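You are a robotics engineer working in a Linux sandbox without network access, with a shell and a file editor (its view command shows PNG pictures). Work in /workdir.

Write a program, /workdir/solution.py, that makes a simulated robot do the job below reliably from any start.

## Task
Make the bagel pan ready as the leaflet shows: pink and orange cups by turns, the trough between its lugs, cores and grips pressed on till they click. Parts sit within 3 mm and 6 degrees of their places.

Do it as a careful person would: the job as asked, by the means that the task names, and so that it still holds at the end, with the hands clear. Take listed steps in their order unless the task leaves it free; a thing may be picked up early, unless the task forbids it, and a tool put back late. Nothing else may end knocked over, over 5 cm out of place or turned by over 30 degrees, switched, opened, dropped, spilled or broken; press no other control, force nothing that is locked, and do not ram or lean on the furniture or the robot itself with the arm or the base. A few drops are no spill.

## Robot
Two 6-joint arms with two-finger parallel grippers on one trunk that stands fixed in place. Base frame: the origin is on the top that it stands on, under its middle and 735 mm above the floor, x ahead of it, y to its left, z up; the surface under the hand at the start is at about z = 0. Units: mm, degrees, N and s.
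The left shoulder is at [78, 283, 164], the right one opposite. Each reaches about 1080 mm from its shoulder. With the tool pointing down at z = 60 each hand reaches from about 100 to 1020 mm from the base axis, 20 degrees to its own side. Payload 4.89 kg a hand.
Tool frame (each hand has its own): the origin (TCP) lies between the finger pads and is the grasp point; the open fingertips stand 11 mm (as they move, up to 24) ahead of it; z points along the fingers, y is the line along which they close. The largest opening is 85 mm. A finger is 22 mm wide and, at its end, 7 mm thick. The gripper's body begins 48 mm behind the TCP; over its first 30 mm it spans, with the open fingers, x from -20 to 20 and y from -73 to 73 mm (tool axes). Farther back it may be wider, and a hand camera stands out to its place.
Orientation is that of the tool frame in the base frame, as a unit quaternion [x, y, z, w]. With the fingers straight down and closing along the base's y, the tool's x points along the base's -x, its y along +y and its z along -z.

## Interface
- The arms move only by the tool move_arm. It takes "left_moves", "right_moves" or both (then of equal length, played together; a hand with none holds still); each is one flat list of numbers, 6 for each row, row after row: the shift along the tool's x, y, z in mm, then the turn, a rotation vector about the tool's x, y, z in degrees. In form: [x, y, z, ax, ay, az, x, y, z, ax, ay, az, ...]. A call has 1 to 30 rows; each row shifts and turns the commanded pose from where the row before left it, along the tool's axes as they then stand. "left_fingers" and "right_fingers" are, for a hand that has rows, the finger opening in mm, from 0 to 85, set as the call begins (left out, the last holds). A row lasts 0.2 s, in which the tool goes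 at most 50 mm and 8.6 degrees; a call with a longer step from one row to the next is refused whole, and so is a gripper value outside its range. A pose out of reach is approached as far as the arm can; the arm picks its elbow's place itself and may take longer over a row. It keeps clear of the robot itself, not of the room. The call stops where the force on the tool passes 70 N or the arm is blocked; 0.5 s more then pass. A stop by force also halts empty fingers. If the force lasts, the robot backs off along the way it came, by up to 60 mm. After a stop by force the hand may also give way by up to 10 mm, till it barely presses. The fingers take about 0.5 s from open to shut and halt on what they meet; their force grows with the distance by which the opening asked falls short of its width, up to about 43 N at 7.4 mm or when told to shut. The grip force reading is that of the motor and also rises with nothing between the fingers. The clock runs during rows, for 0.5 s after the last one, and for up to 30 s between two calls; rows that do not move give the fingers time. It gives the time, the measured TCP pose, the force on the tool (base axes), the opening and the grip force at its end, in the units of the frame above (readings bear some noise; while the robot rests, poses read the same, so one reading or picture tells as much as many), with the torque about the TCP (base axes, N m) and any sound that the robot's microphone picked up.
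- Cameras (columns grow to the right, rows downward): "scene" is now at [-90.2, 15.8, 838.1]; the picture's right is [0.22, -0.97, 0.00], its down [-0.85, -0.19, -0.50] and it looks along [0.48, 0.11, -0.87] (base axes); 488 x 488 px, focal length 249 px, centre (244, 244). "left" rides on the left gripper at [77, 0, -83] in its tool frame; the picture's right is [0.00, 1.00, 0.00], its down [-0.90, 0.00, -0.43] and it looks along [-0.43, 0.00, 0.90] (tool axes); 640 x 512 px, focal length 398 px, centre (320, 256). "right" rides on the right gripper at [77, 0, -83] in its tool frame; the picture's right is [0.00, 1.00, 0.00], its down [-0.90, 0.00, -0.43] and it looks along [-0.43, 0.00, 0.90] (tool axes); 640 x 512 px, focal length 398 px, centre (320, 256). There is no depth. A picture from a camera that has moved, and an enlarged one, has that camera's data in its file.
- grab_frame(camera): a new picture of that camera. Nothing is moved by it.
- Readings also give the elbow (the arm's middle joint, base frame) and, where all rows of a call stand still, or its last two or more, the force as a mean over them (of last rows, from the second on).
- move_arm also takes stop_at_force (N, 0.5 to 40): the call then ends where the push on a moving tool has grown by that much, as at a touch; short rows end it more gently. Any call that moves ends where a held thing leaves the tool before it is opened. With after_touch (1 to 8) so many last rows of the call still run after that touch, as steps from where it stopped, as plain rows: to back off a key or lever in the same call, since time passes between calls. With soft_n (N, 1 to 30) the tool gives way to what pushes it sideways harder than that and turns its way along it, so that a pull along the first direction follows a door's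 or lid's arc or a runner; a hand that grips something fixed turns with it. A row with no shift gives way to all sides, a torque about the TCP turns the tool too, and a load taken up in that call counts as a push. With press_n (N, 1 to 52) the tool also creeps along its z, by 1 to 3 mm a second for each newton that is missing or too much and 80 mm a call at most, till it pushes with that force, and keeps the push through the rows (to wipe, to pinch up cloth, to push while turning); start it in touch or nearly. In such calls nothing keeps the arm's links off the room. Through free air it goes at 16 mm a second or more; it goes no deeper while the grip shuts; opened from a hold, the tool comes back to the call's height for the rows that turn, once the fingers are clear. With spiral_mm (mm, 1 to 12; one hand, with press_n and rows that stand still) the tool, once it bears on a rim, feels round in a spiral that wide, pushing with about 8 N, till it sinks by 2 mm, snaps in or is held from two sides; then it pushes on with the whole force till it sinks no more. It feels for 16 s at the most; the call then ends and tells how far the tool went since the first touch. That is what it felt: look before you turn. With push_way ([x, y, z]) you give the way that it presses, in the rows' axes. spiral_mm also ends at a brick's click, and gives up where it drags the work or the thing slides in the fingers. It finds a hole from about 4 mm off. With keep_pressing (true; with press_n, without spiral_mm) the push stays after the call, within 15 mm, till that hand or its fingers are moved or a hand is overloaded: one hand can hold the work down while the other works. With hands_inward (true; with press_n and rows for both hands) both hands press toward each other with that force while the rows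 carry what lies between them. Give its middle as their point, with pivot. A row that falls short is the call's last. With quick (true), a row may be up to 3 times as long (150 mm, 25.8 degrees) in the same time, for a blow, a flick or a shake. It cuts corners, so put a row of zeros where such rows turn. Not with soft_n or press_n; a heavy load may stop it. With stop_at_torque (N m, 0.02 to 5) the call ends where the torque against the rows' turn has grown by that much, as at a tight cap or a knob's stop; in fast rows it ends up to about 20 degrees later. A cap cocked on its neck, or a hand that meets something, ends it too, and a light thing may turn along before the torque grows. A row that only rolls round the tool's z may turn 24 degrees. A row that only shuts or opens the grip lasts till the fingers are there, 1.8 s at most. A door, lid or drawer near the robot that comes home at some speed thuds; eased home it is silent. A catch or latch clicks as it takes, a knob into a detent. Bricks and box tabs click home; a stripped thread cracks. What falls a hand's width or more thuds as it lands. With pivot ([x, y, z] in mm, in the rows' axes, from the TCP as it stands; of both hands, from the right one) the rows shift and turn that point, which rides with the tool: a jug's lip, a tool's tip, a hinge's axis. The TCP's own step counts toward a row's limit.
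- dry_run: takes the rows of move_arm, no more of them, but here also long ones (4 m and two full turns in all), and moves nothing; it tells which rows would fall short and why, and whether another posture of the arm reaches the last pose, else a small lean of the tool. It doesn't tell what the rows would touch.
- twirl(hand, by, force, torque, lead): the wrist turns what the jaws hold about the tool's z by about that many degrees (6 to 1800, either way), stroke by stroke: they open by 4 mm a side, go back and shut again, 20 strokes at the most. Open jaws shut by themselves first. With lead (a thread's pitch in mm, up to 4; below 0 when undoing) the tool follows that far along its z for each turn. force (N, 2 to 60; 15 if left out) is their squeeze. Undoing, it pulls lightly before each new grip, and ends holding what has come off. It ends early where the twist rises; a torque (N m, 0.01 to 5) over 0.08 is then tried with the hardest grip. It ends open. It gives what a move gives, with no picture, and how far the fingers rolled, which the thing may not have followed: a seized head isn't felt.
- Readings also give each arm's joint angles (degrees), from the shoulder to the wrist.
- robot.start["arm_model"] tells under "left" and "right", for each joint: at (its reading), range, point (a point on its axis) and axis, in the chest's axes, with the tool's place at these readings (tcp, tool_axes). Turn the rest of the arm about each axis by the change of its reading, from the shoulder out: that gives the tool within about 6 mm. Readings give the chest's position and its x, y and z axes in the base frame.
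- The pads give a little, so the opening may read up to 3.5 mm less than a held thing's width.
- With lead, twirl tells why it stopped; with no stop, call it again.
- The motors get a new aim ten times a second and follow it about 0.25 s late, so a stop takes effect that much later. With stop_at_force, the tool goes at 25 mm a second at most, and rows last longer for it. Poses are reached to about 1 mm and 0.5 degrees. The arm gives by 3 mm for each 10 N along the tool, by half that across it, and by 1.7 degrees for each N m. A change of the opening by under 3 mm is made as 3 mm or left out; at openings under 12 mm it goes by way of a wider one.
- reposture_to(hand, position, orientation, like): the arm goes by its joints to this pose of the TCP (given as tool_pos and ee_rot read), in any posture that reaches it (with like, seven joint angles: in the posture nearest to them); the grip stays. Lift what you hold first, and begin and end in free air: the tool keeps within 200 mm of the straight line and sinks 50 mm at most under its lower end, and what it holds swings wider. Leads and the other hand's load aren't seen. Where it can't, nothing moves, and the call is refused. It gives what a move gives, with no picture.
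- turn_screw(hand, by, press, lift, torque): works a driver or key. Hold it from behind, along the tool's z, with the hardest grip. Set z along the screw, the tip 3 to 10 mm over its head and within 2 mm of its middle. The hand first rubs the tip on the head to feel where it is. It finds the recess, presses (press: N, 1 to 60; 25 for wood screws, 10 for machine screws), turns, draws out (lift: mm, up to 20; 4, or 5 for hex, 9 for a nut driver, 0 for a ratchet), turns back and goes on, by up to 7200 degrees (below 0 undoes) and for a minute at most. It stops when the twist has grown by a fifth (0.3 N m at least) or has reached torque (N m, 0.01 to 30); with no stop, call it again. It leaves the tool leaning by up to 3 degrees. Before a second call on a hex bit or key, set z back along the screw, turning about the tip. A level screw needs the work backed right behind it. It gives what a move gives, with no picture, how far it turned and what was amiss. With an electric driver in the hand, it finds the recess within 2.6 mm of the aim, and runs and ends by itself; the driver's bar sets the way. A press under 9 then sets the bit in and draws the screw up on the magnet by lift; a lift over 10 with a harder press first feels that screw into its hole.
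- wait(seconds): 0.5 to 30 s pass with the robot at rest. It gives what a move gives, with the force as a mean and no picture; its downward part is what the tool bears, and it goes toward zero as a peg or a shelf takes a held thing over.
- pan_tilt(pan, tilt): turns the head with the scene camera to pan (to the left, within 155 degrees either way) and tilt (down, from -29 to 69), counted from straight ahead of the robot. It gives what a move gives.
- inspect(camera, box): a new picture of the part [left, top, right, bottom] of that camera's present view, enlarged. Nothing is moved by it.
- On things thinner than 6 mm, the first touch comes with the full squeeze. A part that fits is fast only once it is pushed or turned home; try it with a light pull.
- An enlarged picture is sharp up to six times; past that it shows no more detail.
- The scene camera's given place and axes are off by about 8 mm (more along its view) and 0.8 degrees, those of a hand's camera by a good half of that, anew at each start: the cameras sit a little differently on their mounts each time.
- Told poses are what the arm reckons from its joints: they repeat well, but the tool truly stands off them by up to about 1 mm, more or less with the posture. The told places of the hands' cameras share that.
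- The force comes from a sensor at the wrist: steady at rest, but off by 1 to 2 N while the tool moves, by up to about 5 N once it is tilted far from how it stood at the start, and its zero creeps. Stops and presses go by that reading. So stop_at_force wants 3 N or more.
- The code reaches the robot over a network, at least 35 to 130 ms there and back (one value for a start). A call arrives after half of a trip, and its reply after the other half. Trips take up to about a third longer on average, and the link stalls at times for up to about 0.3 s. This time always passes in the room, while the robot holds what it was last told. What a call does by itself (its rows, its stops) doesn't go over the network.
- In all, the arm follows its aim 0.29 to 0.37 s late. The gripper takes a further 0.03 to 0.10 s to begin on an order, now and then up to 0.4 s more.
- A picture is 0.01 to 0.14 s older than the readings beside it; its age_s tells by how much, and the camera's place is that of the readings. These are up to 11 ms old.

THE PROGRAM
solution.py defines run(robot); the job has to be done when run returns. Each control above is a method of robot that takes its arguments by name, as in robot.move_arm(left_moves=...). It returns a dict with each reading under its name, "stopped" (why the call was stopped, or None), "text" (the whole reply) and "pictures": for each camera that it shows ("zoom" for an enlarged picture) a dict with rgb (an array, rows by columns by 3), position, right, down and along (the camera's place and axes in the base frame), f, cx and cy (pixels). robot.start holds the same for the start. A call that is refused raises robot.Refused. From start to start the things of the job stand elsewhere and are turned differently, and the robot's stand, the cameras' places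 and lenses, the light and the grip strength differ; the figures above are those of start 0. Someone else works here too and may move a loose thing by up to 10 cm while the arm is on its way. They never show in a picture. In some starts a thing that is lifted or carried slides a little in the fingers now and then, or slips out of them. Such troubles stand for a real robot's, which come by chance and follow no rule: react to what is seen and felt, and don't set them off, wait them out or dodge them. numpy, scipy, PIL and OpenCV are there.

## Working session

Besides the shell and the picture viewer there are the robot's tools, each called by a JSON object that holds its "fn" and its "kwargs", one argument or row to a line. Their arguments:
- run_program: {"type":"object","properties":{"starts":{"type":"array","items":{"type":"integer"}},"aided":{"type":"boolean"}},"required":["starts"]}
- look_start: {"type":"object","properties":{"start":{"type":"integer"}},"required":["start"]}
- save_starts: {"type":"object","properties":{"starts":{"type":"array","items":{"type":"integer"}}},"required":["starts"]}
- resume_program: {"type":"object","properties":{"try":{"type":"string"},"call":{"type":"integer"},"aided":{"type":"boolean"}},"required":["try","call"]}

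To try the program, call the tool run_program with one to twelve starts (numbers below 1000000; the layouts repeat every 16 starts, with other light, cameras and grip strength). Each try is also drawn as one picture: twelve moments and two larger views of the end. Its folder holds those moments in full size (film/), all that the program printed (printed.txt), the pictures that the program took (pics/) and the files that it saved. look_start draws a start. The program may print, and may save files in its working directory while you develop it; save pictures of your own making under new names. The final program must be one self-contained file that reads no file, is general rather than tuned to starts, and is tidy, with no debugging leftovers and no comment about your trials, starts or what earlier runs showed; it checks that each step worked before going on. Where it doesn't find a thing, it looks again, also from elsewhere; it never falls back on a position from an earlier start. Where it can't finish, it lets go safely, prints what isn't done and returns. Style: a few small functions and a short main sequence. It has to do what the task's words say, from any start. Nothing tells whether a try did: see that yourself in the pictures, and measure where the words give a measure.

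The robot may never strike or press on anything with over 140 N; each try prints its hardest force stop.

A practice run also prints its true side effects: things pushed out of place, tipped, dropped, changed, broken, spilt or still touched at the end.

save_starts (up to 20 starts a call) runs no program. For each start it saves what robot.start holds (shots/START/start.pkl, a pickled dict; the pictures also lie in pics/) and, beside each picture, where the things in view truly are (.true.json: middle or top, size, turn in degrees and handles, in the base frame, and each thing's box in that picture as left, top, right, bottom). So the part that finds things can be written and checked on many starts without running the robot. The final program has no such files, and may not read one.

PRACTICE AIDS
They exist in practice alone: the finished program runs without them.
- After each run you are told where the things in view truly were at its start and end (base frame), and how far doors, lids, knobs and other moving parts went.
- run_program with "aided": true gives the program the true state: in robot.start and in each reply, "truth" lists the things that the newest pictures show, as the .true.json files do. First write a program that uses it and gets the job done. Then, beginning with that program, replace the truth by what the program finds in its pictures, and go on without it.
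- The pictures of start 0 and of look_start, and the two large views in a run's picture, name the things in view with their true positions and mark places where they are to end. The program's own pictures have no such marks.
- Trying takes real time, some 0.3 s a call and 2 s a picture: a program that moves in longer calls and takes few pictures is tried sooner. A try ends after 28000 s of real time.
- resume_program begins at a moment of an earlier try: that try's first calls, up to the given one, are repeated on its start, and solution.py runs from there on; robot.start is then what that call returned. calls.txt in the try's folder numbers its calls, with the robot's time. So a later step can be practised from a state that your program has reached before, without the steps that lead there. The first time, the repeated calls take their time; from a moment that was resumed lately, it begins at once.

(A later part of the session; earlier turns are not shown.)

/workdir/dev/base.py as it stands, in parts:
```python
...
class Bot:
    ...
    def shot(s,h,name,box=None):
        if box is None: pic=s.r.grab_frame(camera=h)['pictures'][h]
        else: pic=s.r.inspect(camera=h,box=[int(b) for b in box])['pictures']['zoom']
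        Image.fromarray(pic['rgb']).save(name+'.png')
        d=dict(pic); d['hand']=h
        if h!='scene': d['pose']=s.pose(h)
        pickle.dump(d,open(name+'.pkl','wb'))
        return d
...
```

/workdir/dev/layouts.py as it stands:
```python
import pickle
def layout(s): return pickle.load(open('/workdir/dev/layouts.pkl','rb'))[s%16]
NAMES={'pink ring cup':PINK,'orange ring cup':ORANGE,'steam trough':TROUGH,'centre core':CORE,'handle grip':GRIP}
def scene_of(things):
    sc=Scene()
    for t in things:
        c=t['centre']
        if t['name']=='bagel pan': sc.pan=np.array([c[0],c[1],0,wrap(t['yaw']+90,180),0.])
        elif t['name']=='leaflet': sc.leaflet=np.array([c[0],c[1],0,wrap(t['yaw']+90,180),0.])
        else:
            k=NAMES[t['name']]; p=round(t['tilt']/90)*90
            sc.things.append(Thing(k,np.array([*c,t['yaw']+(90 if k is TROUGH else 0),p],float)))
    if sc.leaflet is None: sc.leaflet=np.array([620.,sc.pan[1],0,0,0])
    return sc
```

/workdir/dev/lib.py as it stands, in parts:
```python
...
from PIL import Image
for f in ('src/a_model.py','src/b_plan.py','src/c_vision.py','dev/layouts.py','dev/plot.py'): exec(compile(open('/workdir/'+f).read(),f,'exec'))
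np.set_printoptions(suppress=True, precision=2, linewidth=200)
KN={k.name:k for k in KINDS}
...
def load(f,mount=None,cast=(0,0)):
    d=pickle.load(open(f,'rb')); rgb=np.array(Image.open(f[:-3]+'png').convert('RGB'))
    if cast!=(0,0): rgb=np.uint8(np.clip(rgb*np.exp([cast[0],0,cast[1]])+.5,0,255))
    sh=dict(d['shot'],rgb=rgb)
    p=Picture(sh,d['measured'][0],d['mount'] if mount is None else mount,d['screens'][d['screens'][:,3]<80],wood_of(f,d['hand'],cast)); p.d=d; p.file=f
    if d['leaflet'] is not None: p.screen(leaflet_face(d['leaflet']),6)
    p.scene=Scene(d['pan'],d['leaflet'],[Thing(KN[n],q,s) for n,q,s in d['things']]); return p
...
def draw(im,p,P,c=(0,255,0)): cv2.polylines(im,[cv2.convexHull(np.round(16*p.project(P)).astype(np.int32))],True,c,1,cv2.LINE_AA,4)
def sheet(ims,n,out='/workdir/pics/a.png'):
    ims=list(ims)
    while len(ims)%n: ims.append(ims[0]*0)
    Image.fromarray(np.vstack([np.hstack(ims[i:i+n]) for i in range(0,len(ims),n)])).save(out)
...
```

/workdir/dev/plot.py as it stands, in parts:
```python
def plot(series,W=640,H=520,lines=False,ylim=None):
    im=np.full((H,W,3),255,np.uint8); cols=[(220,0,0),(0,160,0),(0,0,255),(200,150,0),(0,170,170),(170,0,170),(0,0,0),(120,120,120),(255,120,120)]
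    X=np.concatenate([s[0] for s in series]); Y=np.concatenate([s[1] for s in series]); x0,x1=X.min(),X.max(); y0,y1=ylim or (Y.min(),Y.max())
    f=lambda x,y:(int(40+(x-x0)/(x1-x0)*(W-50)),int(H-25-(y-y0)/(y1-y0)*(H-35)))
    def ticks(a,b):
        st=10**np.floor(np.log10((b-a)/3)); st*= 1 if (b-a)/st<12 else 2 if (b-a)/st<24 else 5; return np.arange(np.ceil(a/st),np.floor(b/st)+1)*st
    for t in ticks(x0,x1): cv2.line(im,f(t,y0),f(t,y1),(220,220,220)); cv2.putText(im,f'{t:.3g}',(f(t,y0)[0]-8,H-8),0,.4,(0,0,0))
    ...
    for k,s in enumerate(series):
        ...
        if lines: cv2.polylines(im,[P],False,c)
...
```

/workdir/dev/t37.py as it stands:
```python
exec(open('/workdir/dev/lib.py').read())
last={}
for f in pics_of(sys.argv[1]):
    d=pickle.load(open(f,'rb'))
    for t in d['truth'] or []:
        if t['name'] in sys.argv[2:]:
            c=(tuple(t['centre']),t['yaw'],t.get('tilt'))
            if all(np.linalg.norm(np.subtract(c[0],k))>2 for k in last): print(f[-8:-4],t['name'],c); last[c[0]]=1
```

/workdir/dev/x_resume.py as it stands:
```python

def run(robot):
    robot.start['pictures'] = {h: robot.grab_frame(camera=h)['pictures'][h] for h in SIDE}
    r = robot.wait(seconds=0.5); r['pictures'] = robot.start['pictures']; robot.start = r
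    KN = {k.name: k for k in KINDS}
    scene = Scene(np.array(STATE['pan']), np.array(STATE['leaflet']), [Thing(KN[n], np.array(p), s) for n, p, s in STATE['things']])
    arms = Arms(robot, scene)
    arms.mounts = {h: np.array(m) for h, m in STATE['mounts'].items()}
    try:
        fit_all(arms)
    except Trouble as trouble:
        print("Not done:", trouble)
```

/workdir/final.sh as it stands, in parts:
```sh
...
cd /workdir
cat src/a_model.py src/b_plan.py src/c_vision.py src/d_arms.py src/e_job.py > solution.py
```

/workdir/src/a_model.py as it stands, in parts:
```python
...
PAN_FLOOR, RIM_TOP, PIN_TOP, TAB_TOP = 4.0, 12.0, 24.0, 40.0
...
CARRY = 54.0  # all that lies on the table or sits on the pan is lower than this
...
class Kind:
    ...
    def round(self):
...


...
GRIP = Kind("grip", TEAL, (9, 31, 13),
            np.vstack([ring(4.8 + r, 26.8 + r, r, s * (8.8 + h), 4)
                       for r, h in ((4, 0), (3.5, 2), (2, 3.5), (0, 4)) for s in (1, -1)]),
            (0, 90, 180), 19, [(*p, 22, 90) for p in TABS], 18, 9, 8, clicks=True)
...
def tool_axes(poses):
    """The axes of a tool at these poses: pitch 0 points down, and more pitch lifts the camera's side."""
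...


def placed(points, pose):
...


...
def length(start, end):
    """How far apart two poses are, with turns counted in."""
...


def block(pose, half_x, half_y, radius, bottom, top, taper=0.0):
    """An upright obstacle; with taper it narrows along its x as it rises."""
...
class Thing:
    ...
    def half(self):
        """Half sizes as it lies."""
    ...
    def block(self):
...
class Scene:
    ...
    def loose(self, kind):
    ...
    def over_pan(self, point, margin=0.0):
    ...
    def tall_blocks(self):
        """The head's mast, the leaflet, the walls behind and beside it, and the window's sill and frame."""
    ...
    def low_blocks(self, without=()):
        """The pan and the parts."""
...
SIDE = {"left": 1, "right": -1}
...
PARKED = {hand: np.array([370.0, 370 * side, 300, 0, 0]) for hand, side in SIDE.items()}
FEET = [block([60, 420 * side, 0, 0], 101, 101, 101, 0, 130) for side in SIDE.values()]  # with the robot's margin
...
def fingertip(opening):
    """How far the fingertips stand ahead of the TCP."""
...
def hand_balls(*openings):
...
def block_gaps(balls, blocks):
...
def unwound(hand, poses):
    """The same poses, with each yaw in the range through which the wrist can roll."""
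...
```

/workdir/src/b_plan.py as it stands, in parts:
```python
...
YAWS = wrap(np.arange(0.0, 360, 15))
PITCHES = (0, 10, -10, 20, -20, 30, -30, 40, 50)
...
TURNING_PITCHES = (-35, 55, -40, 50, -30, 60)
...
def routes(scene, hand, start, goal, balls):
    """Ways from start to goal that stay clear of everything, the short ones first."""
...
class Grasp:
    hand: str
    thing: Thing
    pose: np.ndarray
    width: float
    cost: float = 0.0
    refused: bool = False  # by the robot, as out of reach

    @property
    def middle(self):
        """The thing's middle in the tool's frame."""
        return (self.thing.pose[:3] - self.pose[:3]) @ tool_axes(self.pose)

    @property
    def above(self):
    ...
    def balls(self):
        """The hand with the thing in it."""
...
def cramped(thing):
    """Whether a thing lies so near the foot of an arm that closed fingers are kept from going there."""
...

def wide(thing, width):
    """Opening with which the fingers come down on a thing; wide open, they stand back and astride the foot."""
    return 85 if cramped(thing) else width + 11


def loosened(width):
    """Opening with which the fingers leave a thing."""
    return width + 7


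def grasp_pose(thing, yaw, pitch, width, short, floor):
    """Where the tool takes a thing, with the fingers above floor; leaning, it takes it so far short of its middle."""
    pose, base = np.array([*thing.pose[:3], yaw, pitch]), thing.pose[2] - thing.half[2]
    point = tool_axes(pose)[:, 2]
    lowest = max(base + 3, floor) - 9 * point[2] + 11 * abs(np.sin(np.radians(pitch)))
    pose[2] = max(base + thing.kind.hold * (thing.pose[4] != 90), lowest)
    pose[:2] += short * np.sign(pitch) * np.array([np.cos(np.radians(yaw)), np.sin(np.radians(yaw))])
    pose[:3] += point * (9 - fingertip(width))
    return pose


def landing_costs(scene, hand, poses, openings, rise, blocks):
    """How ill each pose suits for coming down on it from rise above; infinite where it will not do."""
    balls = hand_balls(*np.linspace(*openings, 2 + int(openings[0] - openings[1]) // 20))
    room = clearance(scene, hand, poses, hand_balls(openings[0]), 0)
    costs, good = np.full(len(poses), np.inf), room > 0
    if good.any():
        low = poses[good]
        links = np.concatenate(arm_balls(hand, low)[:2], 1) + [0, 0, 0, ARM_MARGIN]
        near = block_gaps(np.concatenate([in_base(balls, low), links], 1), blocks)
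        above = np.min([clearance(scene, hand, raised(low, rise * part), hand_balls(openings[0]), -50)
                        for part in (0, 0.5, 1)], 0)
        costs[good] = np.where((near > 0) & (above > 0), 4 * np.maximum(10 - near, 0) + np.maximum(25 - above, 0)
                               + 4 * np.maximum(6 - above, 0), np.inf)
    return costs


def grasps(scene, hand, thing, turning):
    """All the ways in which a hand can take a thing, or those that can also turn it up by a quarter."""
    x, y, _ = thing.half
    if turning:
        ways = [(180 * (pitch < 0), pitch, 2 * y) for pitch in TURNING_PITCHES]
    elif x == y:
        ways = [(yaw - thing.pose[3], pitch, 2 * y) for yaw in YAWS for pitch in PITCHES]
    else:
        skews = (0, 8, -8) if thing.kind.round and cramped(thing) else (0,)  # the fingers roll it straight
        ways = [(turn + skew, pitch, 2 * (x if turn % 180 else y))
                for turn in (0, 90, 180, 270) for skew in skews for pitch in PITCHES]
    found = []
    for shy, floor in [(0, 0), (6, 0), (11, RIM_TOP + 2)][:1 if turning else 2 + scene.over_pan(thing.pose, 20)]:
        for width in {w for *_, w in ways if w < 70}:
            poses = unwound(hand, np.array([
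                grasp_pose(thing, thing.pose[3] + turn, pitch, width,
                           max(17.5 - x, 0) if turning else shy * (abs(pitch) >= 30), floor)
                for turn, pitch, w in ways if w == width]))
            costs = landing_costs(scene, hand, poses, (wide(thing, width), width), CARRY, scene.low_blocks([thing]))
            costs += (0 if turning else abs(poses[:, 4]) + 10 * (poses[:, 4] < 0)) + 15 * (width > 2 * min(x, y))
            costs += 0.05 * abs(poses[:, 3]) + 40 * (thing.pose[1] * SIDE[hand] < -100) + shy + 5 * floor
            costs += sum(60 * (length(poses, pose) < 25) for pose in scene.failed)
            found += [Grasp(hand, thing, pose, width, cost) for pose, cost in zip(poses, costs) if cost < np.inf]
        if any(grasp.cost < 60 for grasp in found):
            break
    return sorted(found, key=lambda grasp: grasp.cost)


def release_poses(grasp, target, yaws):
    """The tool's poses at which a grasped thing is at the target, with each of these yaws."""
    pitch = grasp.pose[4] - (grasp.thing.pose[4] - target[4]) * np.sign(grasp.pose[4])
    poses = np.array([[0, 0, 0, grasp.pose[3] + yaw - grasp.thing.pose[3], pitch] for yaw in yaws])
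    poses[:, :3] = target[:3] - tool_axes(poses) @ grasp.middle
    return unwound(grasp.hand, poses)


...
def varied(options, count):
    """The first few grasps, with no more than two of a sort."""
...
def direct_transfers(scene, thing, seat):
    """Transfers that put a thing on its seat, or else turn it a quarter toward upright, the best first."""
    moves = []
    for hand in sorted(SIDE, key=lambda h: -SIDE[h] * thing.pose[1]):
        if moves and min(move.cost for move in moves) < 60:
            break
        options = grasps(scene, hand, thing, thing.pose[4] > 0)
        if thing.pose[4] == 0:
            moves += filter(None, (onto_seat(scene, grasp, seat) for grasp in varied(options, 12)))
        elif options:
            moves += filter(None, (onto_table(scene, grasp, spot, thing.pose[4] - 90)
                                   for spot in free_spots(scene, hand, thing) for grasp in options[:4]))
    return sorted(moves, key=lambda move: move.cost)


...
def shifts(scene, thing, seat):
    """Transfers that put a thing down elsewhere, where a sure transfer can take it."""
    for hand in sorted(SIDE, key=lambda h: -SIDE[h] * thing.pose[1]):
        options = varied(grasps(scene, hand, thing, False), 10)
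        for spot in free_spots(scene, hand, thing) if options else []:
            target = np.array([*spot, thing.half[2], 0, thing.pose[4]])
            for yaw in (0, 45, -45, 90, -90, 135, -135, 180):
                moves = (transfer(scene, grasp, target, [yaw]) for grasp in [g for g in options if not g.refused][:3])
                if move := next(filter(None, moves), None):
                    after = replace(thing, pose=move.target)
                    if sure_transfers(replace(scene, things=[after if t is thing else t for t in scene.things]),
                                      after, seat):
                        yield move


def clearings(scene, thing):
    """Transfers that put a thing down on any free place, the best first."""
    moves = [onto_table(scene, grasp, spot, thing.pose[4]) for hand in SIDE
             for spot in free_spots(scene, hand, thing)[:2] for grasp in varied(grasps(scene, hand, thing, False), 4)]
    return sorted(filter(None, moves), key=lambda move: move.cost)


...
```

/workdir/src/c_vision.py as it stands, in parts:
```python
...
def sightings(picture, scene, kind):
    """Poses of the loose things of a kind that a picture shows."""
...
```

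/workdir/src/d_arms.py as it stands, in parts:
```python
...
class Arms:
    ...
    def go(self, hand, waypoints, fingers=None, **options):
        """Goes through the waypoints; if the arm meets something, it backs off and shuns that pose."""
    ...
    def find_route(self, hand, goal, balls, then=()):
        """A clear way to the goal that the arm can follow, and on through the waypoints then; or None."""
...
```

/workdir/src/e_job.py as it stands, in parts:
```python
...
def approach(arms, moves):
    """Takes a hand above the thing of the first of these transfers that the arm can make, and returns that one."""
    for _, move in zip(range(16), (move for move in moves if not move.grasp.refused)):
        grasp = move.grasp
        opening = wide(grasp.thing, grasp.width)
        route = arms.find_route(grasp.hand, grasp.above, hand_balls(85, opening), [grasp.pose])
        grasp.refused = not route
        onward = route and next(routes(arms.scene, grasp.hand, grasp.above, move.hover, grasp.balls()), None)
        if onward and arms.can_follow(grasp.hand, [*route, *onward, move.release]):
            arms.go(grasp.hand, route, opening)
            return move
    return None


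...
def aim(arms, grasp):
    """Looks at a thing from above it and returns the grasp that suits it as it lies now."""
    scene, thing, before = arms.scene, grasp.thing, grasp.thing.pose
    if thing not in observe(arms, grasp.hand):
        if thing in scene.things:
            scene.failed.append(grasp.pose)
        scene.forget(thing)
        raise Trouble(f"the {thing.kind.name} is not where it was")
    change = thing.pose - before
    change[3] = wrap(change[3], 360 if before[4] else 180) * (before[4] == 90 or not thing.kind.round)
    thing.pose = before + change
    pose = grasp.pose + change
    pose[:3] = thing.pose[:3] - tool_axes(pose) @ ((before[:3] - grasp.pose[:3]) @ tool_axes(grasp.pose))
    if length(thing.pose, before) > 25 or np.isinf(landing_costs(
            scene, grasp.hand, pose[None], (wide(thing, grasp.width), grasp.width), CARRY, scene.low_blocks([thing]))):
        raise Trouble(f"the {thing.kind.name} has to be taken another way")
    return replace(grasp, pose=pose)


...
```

```bash
cd /workdir && grep -n "TROUBLE\|MOVE grip" runs/039_start153/log.txt | cut -c1-150 | head -30; python3 dev/t37.py runs/039_start153 'handle grip'; cat dev/t30.py; ls runs/039_start153/*.pkl | tail -70 | tr '\n' ' ' | sed 's/runs.039_start153.//g'
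```

```text
41:TROUBLE a part could not be carried to its place
342:MOVE grip right [ 556.84 -132.12   13.     74.09    0.  ] [ 556.84 -132.12   34.17  -15.91    0.  ] -> [297.73 -39.29  35.    99.02   0.  ] [297.7
344:TROUBLE the grip is not where it was
352:MOVE grip right [447.59 -75.94   9.   163.73  90.  ] [438.78 -73.37  24.4  -16.27 -30.  ] -> [ 470. -100.   13.  105.    0.] [ 473.99 -114.88   22
367:MOVE grip right [ 470.72 -101.16   13.    105.37    0.  ] [ 470.72 -101.16   34.17   15.37    0.  ] -> [297.69 -39.28  35.    99.01   0.  ] [297.6
384:TROUBLE no grip is where a hand can take it
391:TROUBLE no grip is where a hand can take it
400:TROUBLE no grip is where a hand can take it
409:TROUBLE no grip is where a hand can take it
418:TROUBLE no grip is where a hand can take it
427:TROUBLE no grip is where a hand can take it
436:TROUBLE no grip is where a hand can take it
445:TROUBLE no grip is where a hand can take it
454:TROUBLE no grip is where a hand can take it
463:TROUBLE no grip is where a hand can take it
472:TROUBLE no grip is where a hand can take it
481:TROUBLE no grip is where a hand can take it
p007 handle grip ((447.0, -76.0, 9.0), -16.0, 90)
p007 handle grip ((556.0, -133.0, 13.0), -106.0, 0)
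p358 handle grip ((612.0, -107.0, 13.0), -99.0, 0)
p361 handle grip ((630.0, -95.0, 13.0), -95.0, 0)
p376 handle grip ((471.0, -100.0, 69.0), -75.0, 0)
p381 handle grip ((471.0, -101.0, 13.0), -75.0, 0)
p393 handle grip ((297.0, -40.0, 67.0), -81.0, 0)
p400 handle grip ((297.0, -40.0, 35.0), -81.0, 0)
exec(open('/workdir/dev/lib.py').read())
p=load('runs/034_start114/p345.pkl'); sc=p.scene
print(sc.leaflet,[t for t in p.d['truth'] if 'leaf' in t['name']])
th=Thing(GRIP,np.array([569.2,-227,13,-82,0.])); sc.things.append(th)
for dy in (0,-3,-6):
    th.pose[1]=-227+dy
    for h in SIDE:
        gs=grasps(sc,h,th,False); print(dy,h,len(gs),[(g.pose.round().tolist(),g.width,round(g.cost)) for g in gs[:3]])
    print(len(direct_transfers(sc,th,GRIP.seats[0])), next(shifts(sc,th,GRIP.seats[0]),None) is not None)
th.pose[1]=-227.5
for pitch in (-20,-30,-40,40,50,60):
  for shy in (6,11):
    pose=unwound('right',grasp_pose(th,-82+(0 if pitch>0 else 180),pitch,62,shy,0)[None])
    b=in_base(hand_balls(73),pose); w,f,r,sl=arm_balls('right',pose)
    print(pitch,shy,pose.round(),clearance(sc,'right',pose,hand_balls(73),0),[block_gaps(b,[k]).round(1)[0] for k in sc.tall_blocks()[2:]],[block_gaps(np.concatenate([w,f],1),[k]).round(1)[0] for k in sc.tall_blocks()[2:]],sl.round(),np.argmin([block_gaps(b[:,i:i+1],sc.tall_blocks()[2:3]) for i in range(b.shape[1])]))
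p132.pkl p138.pkl p141.pkl p145.pkl p153.pkl p159.pkl p163.pkl p171.pkl p177.pkl p181.pkl p189.pkl p195.pkl p198.pkl p204.pkl p212.pkl p219.pkl p223.pkl p231.pkl p238.pkl p242.pkl p250.pkl p257.pkl p261.pkl p269.pkl p276.pkl p280.pkl p288.pkl p293.pkl p296.pkl p300.pkl p308.pkl p315.pkl p319.pkl p327.pkl p332.pkl p336.pkl p344.pkl p351.pkl p354.pkl p358.pkl p361.pkl p364.pkl p368.pkl p376.pkl p381.pkl p385.pkl p393.pkl p400.pkl p403.pkl p406.pkl p411.pkl p416.pkl p421.pkl p426.pkl p431.pkl p436.pkl p441.pkl p446.pkl p451.pkl p456.pkl p461.pkl p466.pkl p471.pkl p476.pkl p481.pkl p486.pkl p491.pkl p496.pkl p501.pkl p506.pkl 
```

```bash
cd /workdir && sed -n '33,48p' runs/039_start153/log.txt | sed -E "s/ +/ /g" | cut -c1-200; cat > /tmp/a.py <<'E'
exec(open('/workdir/dev/lib.py').read())
ims=[]
for n in (358,361,406,411):
    p=load(f'runs/039_start153/p{n}.pkl'); sc=p.scene
    s=sightings(p,sc,GRIP); print(n,p.d['poses'][p.d['hand']],sc.leaflet,s,[t.pose for t in sc.loose(GRIP)])
    im=p.shot['rgb'].copy()
    for q in s: draw(im,p,placed(GRIP.outline,q))
    ims.append(im)
sheet(ims,2)
E
python3 /tmp/a.py
```

```text
49 t66.2 right n14 {'right_fingers': 39.0} [383.8, -209.7, 88.0] F [0.0, 0.6, 0.5] w 38.8 0.0
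MOVE trough right [ 384.67 -209.32 12. -6.43 0. ] [ 384.67 -209.32 33.63 -96.43 0. ] -> [274.63 105.19 16. 8.98 0. ] [274.63 105.19 37.63 -81.02 0. ] (0, 0, 4.0, 0) 12
50 look right [ 384.41 -209.43 87.74 -96.55 0.05] steam trough [384.0, -210.0, 12.0] yaw -96.0 tilt 0 rel [-0.49 0.25 76. ]
51 t67.7 right n2 {} [383.9, -210.5, 87.9] F [0.2, 0.9, 0.6] w 38.8 0.1
52 t70.8 right n12 {'stop_at_force': 7} [383.4, -210.5, 33.8] F [0.0, 0.0, 0.5] w 38.8 0.1
53 t72.3 right n3 {'right_fingers': 0.0} [383.4, -210.5, 33.9] F [0.0, 0.0, 0.9] w 28.0 34.8
54 t73.7 right n3 {'right_fingers': 0.0} [383.4, -210.5, 33.9] F [-0.1, -0.2, 1.1] w 28.0 34.9
55 t75.0 right n4 {} [383.5, -210.6, 88.1] F [-0.2, 0.4, 0.0] w 0.0 28.1 stopped in row 4 (right hand): the held thing left the tool; the commanded pose is now the measured one
TROUBLE a part could not be carried to its place
56 t76.5 right n3 {'right_fingers': 35.0} [383.5, -210.5, 88.0] F [0.0, 0.1, -0.1] w 34.8 0.0
57 t78.2 right n3 {'right_fingers': 85.0} [383.5, -210.5, 88.0] F [0.0, 0.4, -0.1] w 85.2 0.1
58 look right [ 383.5 -210.6 88.1 -96.16 0.09] steam trough [387.0, -210.0, 12.0] yaw -95.0 tilt 0 rel [ 0.76 3.32 76.01]
60 t82.6 right n15 {'right_fingers': 85.0} [343.6, 105.5, 180.1] F [-1.0, -1.1, 1.0] w 85.2 0.1
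61 look right [344.09 105.28 179.97 -0.03 25.02] bagel pan [274.0, 105.0, 20.0] yaw -81.0 tilt 0 rel [ -4.8 -0.57 174.51]
refind [274.65 105.62 0. 8.96 0. ] True
64 t87.2 right n15 {'right_fingers': 39.0} [387.8, -210.0, 87.8] F [0.2, 0.6, -0.3] w 39.5 0.0
358 [ 556.8  -132.15   88.36  -15.94    0.  ] [595.25 177.5    0.     0.75   0.  ] [] [array([447.59, -75.94,   9.  , 163.73,  90.  ]), array([ 556.84, -132.12,   13.  ,   74.09,    0.  ])]
361 [344.29 105.4  179.91  -0.03  25.02] [595.25 177.5    0.     0.75   0.  ] [] [array([447.59, -75.94,   9.  , 163.73,  90.  ])]
406 [565.19 -56.93 229.3  149.95  25.07] [595.25 177.5    0.     0.75   0.  ] [array([630.76, -94.87,  13.  , -94.47,   0.  ])] []
411 [344.46 105.44 179.64  -0.01  24.99] [595.25 177.5    0.     0.75   0.  ] [] []
```

View /workdir/pics/a.png

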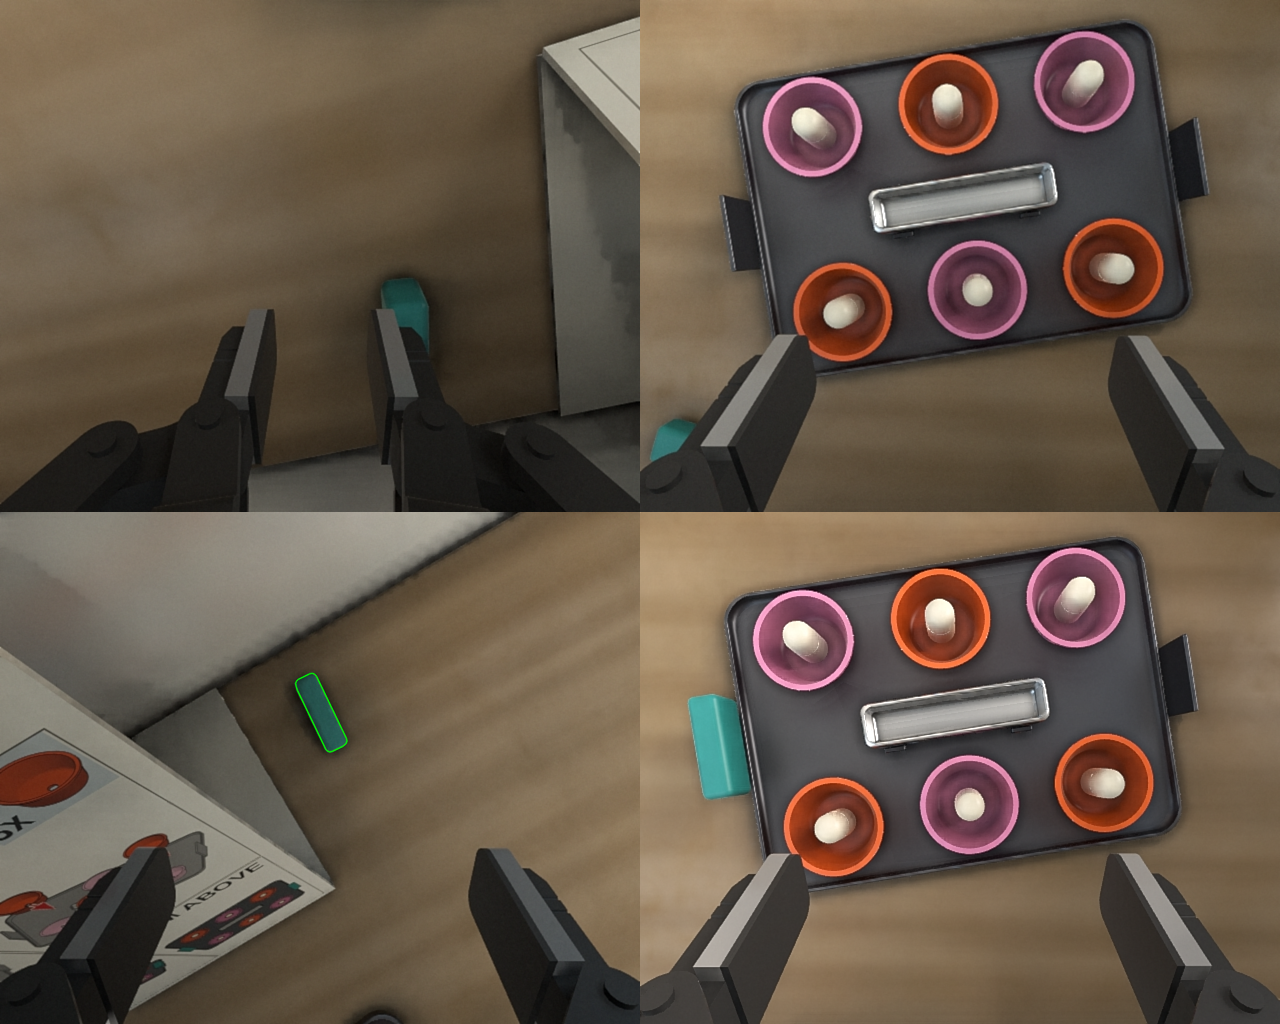

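```bash
cd /workdir && cat dev/t10.py; cat dev/layouts.py | head -60; cat dev/t12.py
```

```text
"""Offline planning of whole jobs, optionally with one thing moved: t10.py N_PER_LAYOUT layouts..."""
exec(open('/workdir/dev/lib.py').read())
def simulate(sc,verbose):
    cur={h:PARKED[h] for h in SIDE}; out=''
    for kind in KINDS:
        n=0
        while sc.open_seats(kind):
            n+=1; t0=time.time()
            if n>20: return False,out+' LOOP'
            seat=sc.next_seat(kind)
            things=sorted(sc.loose(kind),key=lambda t:(not sc.over_pan(t.pose),t.pose[4],-np.hypot(t.pose[0]-60,abs(t.pose[1])-420)))
            def workable(m):
                h=m.grasp.hand
                r1=next(routes(sc,h,cur[h],m.grasp.above,hand_balls(85,wide(m.grasp.thing,m.grasp.width))),None)
                m.grasp.refused=not r1
                return bool(r1 and next(routes(sc,h,m.grasp.above,m.hover,m.grasp.balls()),None))
            best=None
            for plan in (sure_transfers,shifts,direct_transfers,making_room):
                for t in things:
                    best=next((m for _,m in zip(range(16),(m for m in plan(sc,t,seat) if not m.grasp.refused)) if workable(m)),None)
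                    if best: break
                if best: break
            if not best: return False,out+f' FAIL {kind.name} {[t.pose for t in things]} {seat} pan {sc.pan} leaflet {sc.leaflet}'
            g=best.grasp
            out+=' '+kind.name[0]+g.hand[0].upper()+{'sure_transfers':'' if best.seat else '*','shifts':'S','direct_transfers':'D!','making_room':'M!'}[plan.__name__]+(f'({time.time()-t0:.0f}s)' if time.time()-t0>4 else '')
            if verbose: print(kind.name,plan.__name__,g.hand,g.thing.pose,g.pose,best.target,round(best.cost))
            g.thing.pose=best.target; g.thing.seat=best.seat; cur[g.hand]=best.hover; cur[OTHER[g.hand]]=PARKED[OTHER[g.hand]]
    return True,out
def moved(sc,rng,pan):
    for _ in range(200):
        d=rng.uniform(30,100); a=rng.uniform(0,2*np.pi); ch=np.array([d*np.cos(a),d*np.sin(a),0,rng.uniform(-30,30),0])
        hard=sc.tall_blocks()+[block(f,75,75,75,0,100) for f in FEET]
        if pan:
            pts=np.column_stack([placed(ring(104,160,18,10),sc.pan+ch),np.zeros(28)])
            s2=replace(sc,pan=sc.pan+ch)
            if block_gaps(pts,hard)>15 and not any(s2.over_pan(t.pose,max(t.half[:2])+15) for t in sc.things): sc.pan=sc.pan+ch; return 'pan',sc.pan
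        else:
            t=sc.things[rng.integers(len(sc.things))]; p=t.pose+ch
            if block_gaps(np.array([[*p[:2],5,max(t.half[:2])]]),hard+sc.low_blocks([t]))>10: t.pose=p; return t.kind.name,p
    return None,None
if __name__=='__main__':
    n=int(sys.argv[1])
    for s in map(int,sys.argv[2:]):
        for k in range(max(n,1)):
            sc=scene_of(layout(s)); t0=time.time()
            if any(sc.lacks(kk) for kk in KINDS): print(s,'incomplete',[(kk.name,len(sc.loose(kk))) for kk in KINDS]); break
            what=moved(sc,np.random.default_rng(1000*s+k),k%4==3) if n>0 else ''
            ok,out=simulate(sc,n<0); print(s,k,'ok' if ok else 'BAD',*what,out,f'{time.time()-t0:.0f}s',flush=True)
import pickle
def layout(s): return pickle.load(open('/workdir/dev/layouts.pkl','rb'))[s%16]
NAMES={'pink ring cup':PINK,'orange ring cup':ORANGE,'steam trough':TROUGH,'centre core':CORE,'handle grip':GRIP}
def scene_of(things):
    sc=Scene()
    for t in things:
        c=t['centre']
        if t['name']=='bagel pan': sc.pan=np.array([c[0],c[1],0,wrap(t['yaw']+90,180),0.])
        elif t['name']=='leaflet': sc.leaflet=np.array([c[0],c[1],0,wrap(t['yaw']+90,180),0.])
        else:
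            k=NAMES[t['name']]; p=round(t['tilt']/90)*90
            sc.things.append(Thing(k,np.array([*c,t['yaw']+(90 if k is TROUGH else 0),p],float)))
    if sc.leaflet is None: sc.leaflet=np.array([620.,sc.pan[1],0,0,0])
    return sc
exec(open('/workdir/dev/lib.py').read())
ims=[]
for f in sys.argv[1:]:
    p=load(f); sc=p.scene; kind=next(filter(sc.open_seats,KINDS)); seen=track_things(sc,p); im=p.shot['rgb'].copy()
    seat=max(sc.open_seats(kind), key=lambda s: sc.seat_pose(kind, s)[0])
    for th in sc.loose(kind):
        print(f,' thing',th.pose,th in seen); draw(im,p,placed(kind.outline,th.pose))
        for h in SIDE:
            gs=grasps(sc,h,th,False); print('   ',h,len(gs),[(g.pose.round().tolist(),g.width,round(g.cost)) for g in gs[:3]])
        print('   direct',len(direct_transfers(sc,th,seat)),'shift',next(shifts(sc,th,seat),None) is not None)
    ims.append(im)
sheet(ims,2)
```

```bash
cd /workdir && cat > dev/t39.py <<'E'
"""No-grasp census: t39.py N layouts..."""
exec(open('/workdir/dev/lib.py').read())
from collections import Counter
tot=Counter(); bad=[]
for s in map(int,sys.argv[2:]):
    rng=np.random.default_rng(s)
    for k in range(int(sys.argv[1])):
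        sc=scene_of(layout(s)); t=sc.things[rng.integers(len(sc.things))]
        d=rng.uniform(30,100); a=rng.uniform(0,2*np.pi); p=t.pose+np.array([d*np.cos(a),d*np.sin(a),0,rng.uniform(-30,30),0])
        hard=sc.tall_blocks()+[block(f,75,75,75,0,100) for f in FEET]
        if block_gaps(np.array([[*p[:2],5,max(t.half[:2])]]),hard+sc.low_blocks([t]))<5: continue
        t.pose=p; sc.things=[t]; tot[t.kind.name]+=1
        if not any(grasps(sc,h,t,False) for h in sorted(SIDE,key=lambda h:-SIDE[h]*p[1])):
            bad.append((s,t.kind.name,p)); L=sc.leaflet
            print(s,t.kind.name,p.round(),'wall',round(L[0]+100-p[0]),'leaf',round(block_gaps(np.array([[*p[:2],5,0]]),sc.tall_blocks()[2:3])),'dy',round(p[1]-L[1]),'foot',round(block_gaps(np.array([[*p[:2],5,0]]),FEET)),flush=True)
print(tot,len(bad))
pickle.dump(bad,open(f'/tmp/bad{sys.argv[2]}.pkl','wb'))
E
(python3 dev/t39.py 250 0 1 2 3 4 5 6 7 > /tmp/o1 2>&1 &) ; time python3 dev/t39.py 250 8 9 10 11 12 13 14 15; sleep 8; cat /tmp/o1
```

```text
9 grip [584. -82.  13. -88.   0.] wall 111 leaf 45 dy -259 foot 523
12 grip [ 571. -202.   13. -115.    0.] wall 45 leaf 105 dy -318 foot 455
12 grip [ 563. -188.   13. -144.    0.] wall 53 leaf 91 dy -304 foot 453
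15 grip [ 649. -271.    9.  -76.   90.] wall 72 leaf 43 dy -260 foot 507
15 grip [ 621. -267.    9.  -70.   90.] wall 100 leaf 41 dy -256 foot 480
Counter({'core': 570, 'orange cup': 256, 'pink cup': 225, 'grip': 146, 'trough': 35}) 5
2 core [  70. -319.   10.   58.   90.] wall 618 leaf 378 dy -319 foot 1
2 grip [ 617. -286.   13. -118.    0.] wall 71 leaf 72 dy -286 foot 472
3 core [-70. -32.  10.  51.  90.] wall 639 leaf 381 dy -74 foot 308
3 core [ -33. -392.   10. -156.   90.] wall 602 leaf 413 dy -434 foot -4
3 grip [ 515. -262.   13.  -77.    0.] wall 54 leaf 90 dy -304 foot 381
3 grip [ 466. -235.   13.  -82.    0.] wall 103 leaf 63 dy -277 foot 345
4 grip [ 643. -184.   13. -119.    0.] wall 67 leaf 50 dy -263 foot 527
6 core [ 77.  -5.  10. -66.  90.] wall 658 leaf 398 dy -149 foot 314
7 grip [ 656. -198.    9.  -34.   90.] wall 62 leaf 76 dy -290 foot 535
Counter({'core': 605, 'orange cup': 246, 'pink cup': 200, 'grip': 146, 'trough': 46}) 9
real	1m36.418s
user	1m26.347s
sys	0m9.242s
```

```bash
cd /workdir && python3 - <<'E'
s=open('src/b_plan.py').read()
a=s.index('def wide(thing'); b=s.index('def loosened')
s=s[:a]+s[b:]
a=s.index('def grasp_pose('); b=s.index('def landing_costs')
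s=s[:a]+'''def grasp_pose(thing, width, floor, turn, skew, pitch, short):
    """Where the tool takes a thing, with the fingers above floor; leaning, it takes it so far short of its middle."""
    pose, base = np.array([*thing.pose[:3], thing.pose[3] + turn, pitch]), thing.pose[2] - thing.half[2]
    pose[:2] += short * np.sign(pitch) * np.array([np.cos(np.radians(pose[3])), np.sin(np.radians(pose[3]))])
    pose[3] += skew
    point = tool_axes(pose)[:, 2]
    lowest = max(base + 3, floor) - 9 * point[2] + 11 * abs(np.sin(np.radians(pitch)))
    pose[2] = max(base + thing.kind.hold * (thing.pose[4] != 90), lowest)
    pose[:3] += point * (9 - fingertip(width))
    return pose


'''+s[b:]
a=s.index('def grasps('); b=s.index('def release_poses')
s=s[:a]+'''def feasible(scene, hand, thing, width, ways, floor=0.0):
    """The grasps of a thing across this width, in those of the ways (turn, skew, pitch, short) that will do, the best
    first. By the foot of an arm the fingers come down wide open, so that they stand back and astride it."""
    opening = 85 if cramped(thing) else min(width + 11 + 0.8 * max(abs(way[1]) for way in ways), 85)
    poses = unwound(hand, np.array([grasp_pose(thing, width, floor, *way) for way in ways]))
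    costs = landing_costs(scene, hand, poses, (opening, width), CARRY, scene.low_blocks([thing]))
    costs += 0.05 * abs(poses[:, 3]) + 40 * (thing.pose[1] * SIDE[hand] < -100)
    costs += sum(60 * (length(poses, pose) < 25) for pose in scene.failed)
    return [Grasp(hand, thing, poses[i], width, opening, costs[i]) for i in np.argsort(costs) if costs[i] < np.inf]


def turning_grasps(scene, hand, thing):
    """The grasps with which a hand can turn a thing up by a quarter."""
    x, y, _ = thing.half
    ways = [(180 * (pitch < 0), 0, pitch, max(17.5 - x, 0)) for pitch in TURNING_PITCHES]
    return [replace(grasp, cost=grasp.cost + 15 * (y > x)) for grasp in feasible(scene, hand, thing, 2 * y, ways)]


def square_grasps(scene, hand, thing):
    """The grasps that leave a thing as it lies, the best first."""
    x, y, _ = thing.half
    turns = {2 * y: YAWS - thing.pose[3]} if x == y else {2 * y: (0, 180), 2 * x: (90, 270)}
    skews = (0, 8, -8) if x != y and thing.kind.round and cramped(thing) else (0,)  # the fingers roll it straight
    found = []
    for short, floor in [(0, 0), (6, 0), (11, RIM_TOP + 2)][:2 + scene.over_pan(thing.pose, 20)]:
        for width in (width for width in turns if width < 70):
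            ways = [(turn, skew, pitch, short * (abs(pitch) >= 30))
                    for turn in turns[width] for skew in skews for pitch in PITCHES]
            for grasp in feasible(scene, hand, thing, width, ways, floor):
                grasp.cost += abs(grasp.pose[4]) + 10 * (grasp.pose[4] < 0) + 15 * (width > min(turns))
                found.append(replace(grasp, cost=grasp.cost + short + 5 * floor))
        if any(grasp.cost < 60 for grasp in found):
            break
    return sorted(found, key=lambda grasp: grasp.cost)


def any_grasps(scene, hand, thing):
    """Square grasps and then, for a long thing in a corner, skewed ones near its end, which pull it straight."""
    x, y, _ = thing.half
    found = square_grasps(scene, hand, thing)
    for skew in (12, 24, 36):
        if x != y and len(found) < 3:
            ways = [(turn + 90 * (x < y), side * skew, pitch, min(max(x, y) - 11, 20))
                    for turn in (0, 180) for side in (1, -1) for pitch in (*PITCHES, -40, 60)]
            found += [replace(grasp, cost=grasp.cost + 200 + skew)
                      for grasp in feasible(scene, hand, thing, 2 * min(x, y), ways)]
    return found


'''+s[b:]
s=s.replace('''    width: float
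    cost: float = 0.0''','''    width: float
    opening: float  # with which the fingers come down
    cost: float''')
s=s.replace("options = grasps(scene, hand, thing, thing.pose[4] > 0)","options = (turning_grasps if thing.pose[4] else square_grasps)(scene, hand, thing)")
s=s.replace("varied(grasps(scene, hand, thing, False), 10)","varied(any_grasps(scene, hand, thing), 10)")
s=s.replace("varied(grasps(scene, hand, thing, False), 4)","varied(any_grasps(scene, hand, thing), 4)")
open('src/b_plan.py','w').write(s)
s=open('src/e_job.py').read()
s=s.replace('''        opening = wide(grasp.thing, grasp.width)
        route = arms.find_route(grasp.hand, grasp.above, hand_balls(85, opening), [grasp.pose])''','''        route = arms.find_route(grasp.hand, grasp.above, hand_balls(85, grasp.opening), [grasp.pose])''')
s=s.replace("arms.go(grasp.hand, route, opening)","arms.go(grasp.hand, route, grasp.opening)")
s=s.replace("(wide(thing, grasp.width), grasp.width)","(grasp.opening, grasp.width)")
open('src/e_job.py','w').write(s)
E
grep -n "wide(\|[^_]grasps(" src/*.py dev/t10.py dev/t12.py dev/t39.py
sed -i 's/wide(m.grasp.thing,m.grasp.width)/m.grasp.opening/' dev/t10.py; sed -i 's/[^_]grasps(sc,h,th,False)/=any_grasps(sc,h,th)/' dev/t12.py; sed -i 's/any(grasps(sc,h,t,False)/any(any_grasps(sc,h,t)/' dev/t39.py
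cat > /tmp/a.py <<'E'
exec(open('/workdir/dev/t10.py').read().split("if __name__")[0])
bad=pickle.load(open('/tmp/bad0.pkl','rb'))+pickle.load(open('/tmp/bad8.pkl','rb'))+[(9,'grip',np.array([630.8,-94.9,13,-94.5,0])),(2,'grip',np.array([569.2,-227,13,-82,0.]))]
for s,name,p in bad:
    sc=scene_of(layout(s)); t=Thing(KN[name],p); sc.things=[t]; t0=time.time()
    gs=sum([any_grasps(sc,h,t) for h in SIDE],[])
    m=None
    for _,m in zip(range(16),(m for m in shifts(sc,t,t.kind.seats[0]) if not m.grasp.refused)):
        h=m.grasp.hand; r1=next(routes(sc,h,PARKED[h],m.grasp.above,hand_balls(85,m.grasp.opening)),None); m.grasp.refused=not r1
        if r1 and next(routes(sc,h,m.grasp.above,m.hover,m.grasp.balls()),None): break
        m=None
    print(s,name,p.round(),len(gs),m and (m.grasp.hand,m.grasp.pose.round(),m.grasp.opening,round(m.grasp.cost)),round(time.time()-t0,1))
E
python3 /tmp/a.py
```

```text
dev/t10.py:14:                r1=next(routes(sc,h,cur[h],m.grasp.above,hand_balls(85,wide(m.grasp.thing,m.grasp.width))),None)
dev/t12.py:9:            gs=grasps(sc,h,th,False); print('   ',h,len(gs),[(g.pose.round().tolist(),g.width,round(g.cost)) for g in gs[:3]])
dev/t39.py:13:        if not any(grasps(sc,h,t,False) for h in sorted(SIDE,key=lambda h:-SIDE[h]*p[1])):
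2 core [  70. -319.   10.   58.   90.] 3 ('right', array([  77., -301.,   25.,   70.,   60.]), 85, 243) 0.4
2 grip [ 617. -286.   13. -118.    0.] 0 None 0.2
3 core [-70. -32.  10.  51.  90.] 5 ('right', array([-78., -45.,  29.,  63., -40.]), 39.6, 247) 0.8
3 core [ -33. -392.   10. -156.   90.] 4 ('right', array([ -52., -392.,   25.,  168.,   60.]), 85, 262) 2.0
3 grip [ 515. -262.   13.  -77.    0.] 5 ('right', array([ 486., -267.,   31.,    1.,  -40.]), 38.6, 217) 0.3
3 grip [ 466. -235.   13.  -82.    0.] 4 ('right', array([ 439., -240.,   32.,   20.,  -30.]), 38.6, 231) 0.2
4 grip [ 643. -184.   13. -119.    0.] 0 None 0.2
6 core [ 77.  -5.  10. -66.  90.] 9 ('right', array([ 88., -18.,  27., -42.,  50.]), 49.2, 265) 0.4
7 grip [ 656. -198.    9.  -34.   90.] 7 ('right', array([ 638., -221.,   28.,   44.,  -40.]), 46.6, 226) 0.4
9 grip [584. -82.  13. -88.   0.] 12 ('right', array([555., -87.,  31.,  26., -40.]), 48.2, 259) 0.3
12 grip [ 571. -202.   13. -115.    0.] 5 ('right', array([ 544., -191.,   31.,  -13.,  -40.]), 38.6, 227) 0.2
12 grip [ 563. -188.   13. -144.    0.] 0 None 0.2
15 grip [ 649. -271.    9.  -76.   90.] 7 ('right', array([ 620., -280.,   27., -154.,   50.]), 46.6, 236) 2.8
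15 grip [ 621. -267.    9.  -70.   90.] 8 ('right', array([ 594., -279.,   28.,   32.,  -40.]), 46.6, 227) 0.4
9 grip [631. -95.  13. -94.   0.] 9 ('right', array([603., -98.,  31.,  32., -40.]), 57.8, 250) 0.3
2 grip [ 569. -227.   13.  -82.    0.] 0 None 0.2
```

```bash
cd /workdir && cat dev/resume.py; python3 dev/resume.py 039_start153 400
```

```text
"""resume.py RUNDIR PIC [extra.py]: builds a solution.py that goes on from that picture's state; prints the call number"""
import pickle,sys,glob
d,n=sys.argv[1],int(sys.argv[2]); k=pickle.load(open(f'runs/{d}/p{n:03d}.pkl','rb')); mounts={}
for f in sorted(glob.glob(f'runs/{d}/p[0-9]*.pkl'),key=lambda f:int(f.split('/p')[-1][:-4])):
    q=pickle.load(open(f,'rb')); mounts[q['hand']]=q['mount'].tolist()
st=dict(pan=k['pan'].tolist(),leaflet=k['leaflet'].tolist(),things=[(a,b.tolist(),c) for a,b,c in k['things']],mounts=mounts)
src=''.join(open(f).read() for f in sorted(glob.glob('src/*.py')))
extra=''.join(open(f).read() for f in sys.argv[3:])
open('solution.py','w').write(src+f'\nSTATE={st!r}\n'+open('dev/x_resume.py').read()+extra+open('dev/proxy.py').read())
```

{"fn": "resume_program", "kwargs": {
  "try": "039_start153",
  "call": 400,
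  "aided": true
}}

```text
start 153: the program ran to its end; ended at 742 s after 137 calls; force stops 0; side effects: none; picture: runs/040_start153/film.png
truly, at the start (base frame, mm): bagel pan middle [274.0, 105.0, 20.0], turned -81.0 degrees; orange ring cup middle [315.0, 325.0, 12.0], turned -97.0 degrees; pink ring cup middle [344.0, 444.0, 12.0], turned -75.0 degrees; pink ring cup middle [407.0, 328.0, 12.0], turned -29.0 degrees; orange ring cup middle [448.0, 456.0, 12.0], turned -84.0 degrees; steam trough middle [384.0, -210.0, 12.0], turned -96.0 degrees; centre core middle [179.0, -126.0, 17.0], turned -124.0 degrees; centre core middle [125.0, -161.0, 17.0], turned -79.0 degrees; centre core middle [242.0, -223.0, 10.0], turned 103.0 degrees; centre core middle [278.0, -95.0, 17.0], turned -75.0 degrees; centre core middle [189.0, -182.0, 17.0], turned -108.0 degrees; centre core middle [297.0, -291.0, 10.0], turned 128.0 degrees; handle grip middle [447.0, -76.0, 9.0], turned -16.0 degrees; handle grip middle [556.0, -133.0, 13.0], turned -106.0 degrees; leaflet middle [595.0, 177.0, 133.0], turned -89.0 degrees
truly, at the end (base frame, mm): bagel pan middle [274.0, 105.0, 20.0], turned -81.0 degrees; pink ring cup middle [201.0, 183.0, 16.0], turned -81.0 degrees; orange ring cup middle [320.0, 201.0, 16.0], turned -115.0 degrees; pink ring cup middle [229.0, 9.0, 16.0], turned -47.0 degrees; orange ring cup middle [215.0, 96.0, 16.0], turned 166.0 degrees; pink ring cup middle [333.0, 114.0, 16.0], turned -28.0 degrees; orange ring cup middle [347.0, 28.0, 16.0], turned -87.0 degrees; steam trough middle [274.0, 105.0, 16.0], turned -81.0 degrees; centre core middle [333.0, 114.0, 26.0], turned -123.0 degrees; centre core middle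 [229.0, 9.0, 26.0], turned -93.0 degrees; centre core middle [201.0, 183.0, 26.0], turned -31.0 degrees; centre core middle [347.0, 28.0, 26.0], turned -68.0 degrees; centre core middle [320.0, 201.0, 26.0], turned -141.0 degrees; centre core middle [215.0, 96.0, 26.0], turned -84.0 degrees; handle grip middle [297.0, -40.0, 35.0], turned -81.0 degrees; handle grip middle [251.0, 250.0, 35.0], turned 99.0 degrees
Not done: the grip is not where it was
```

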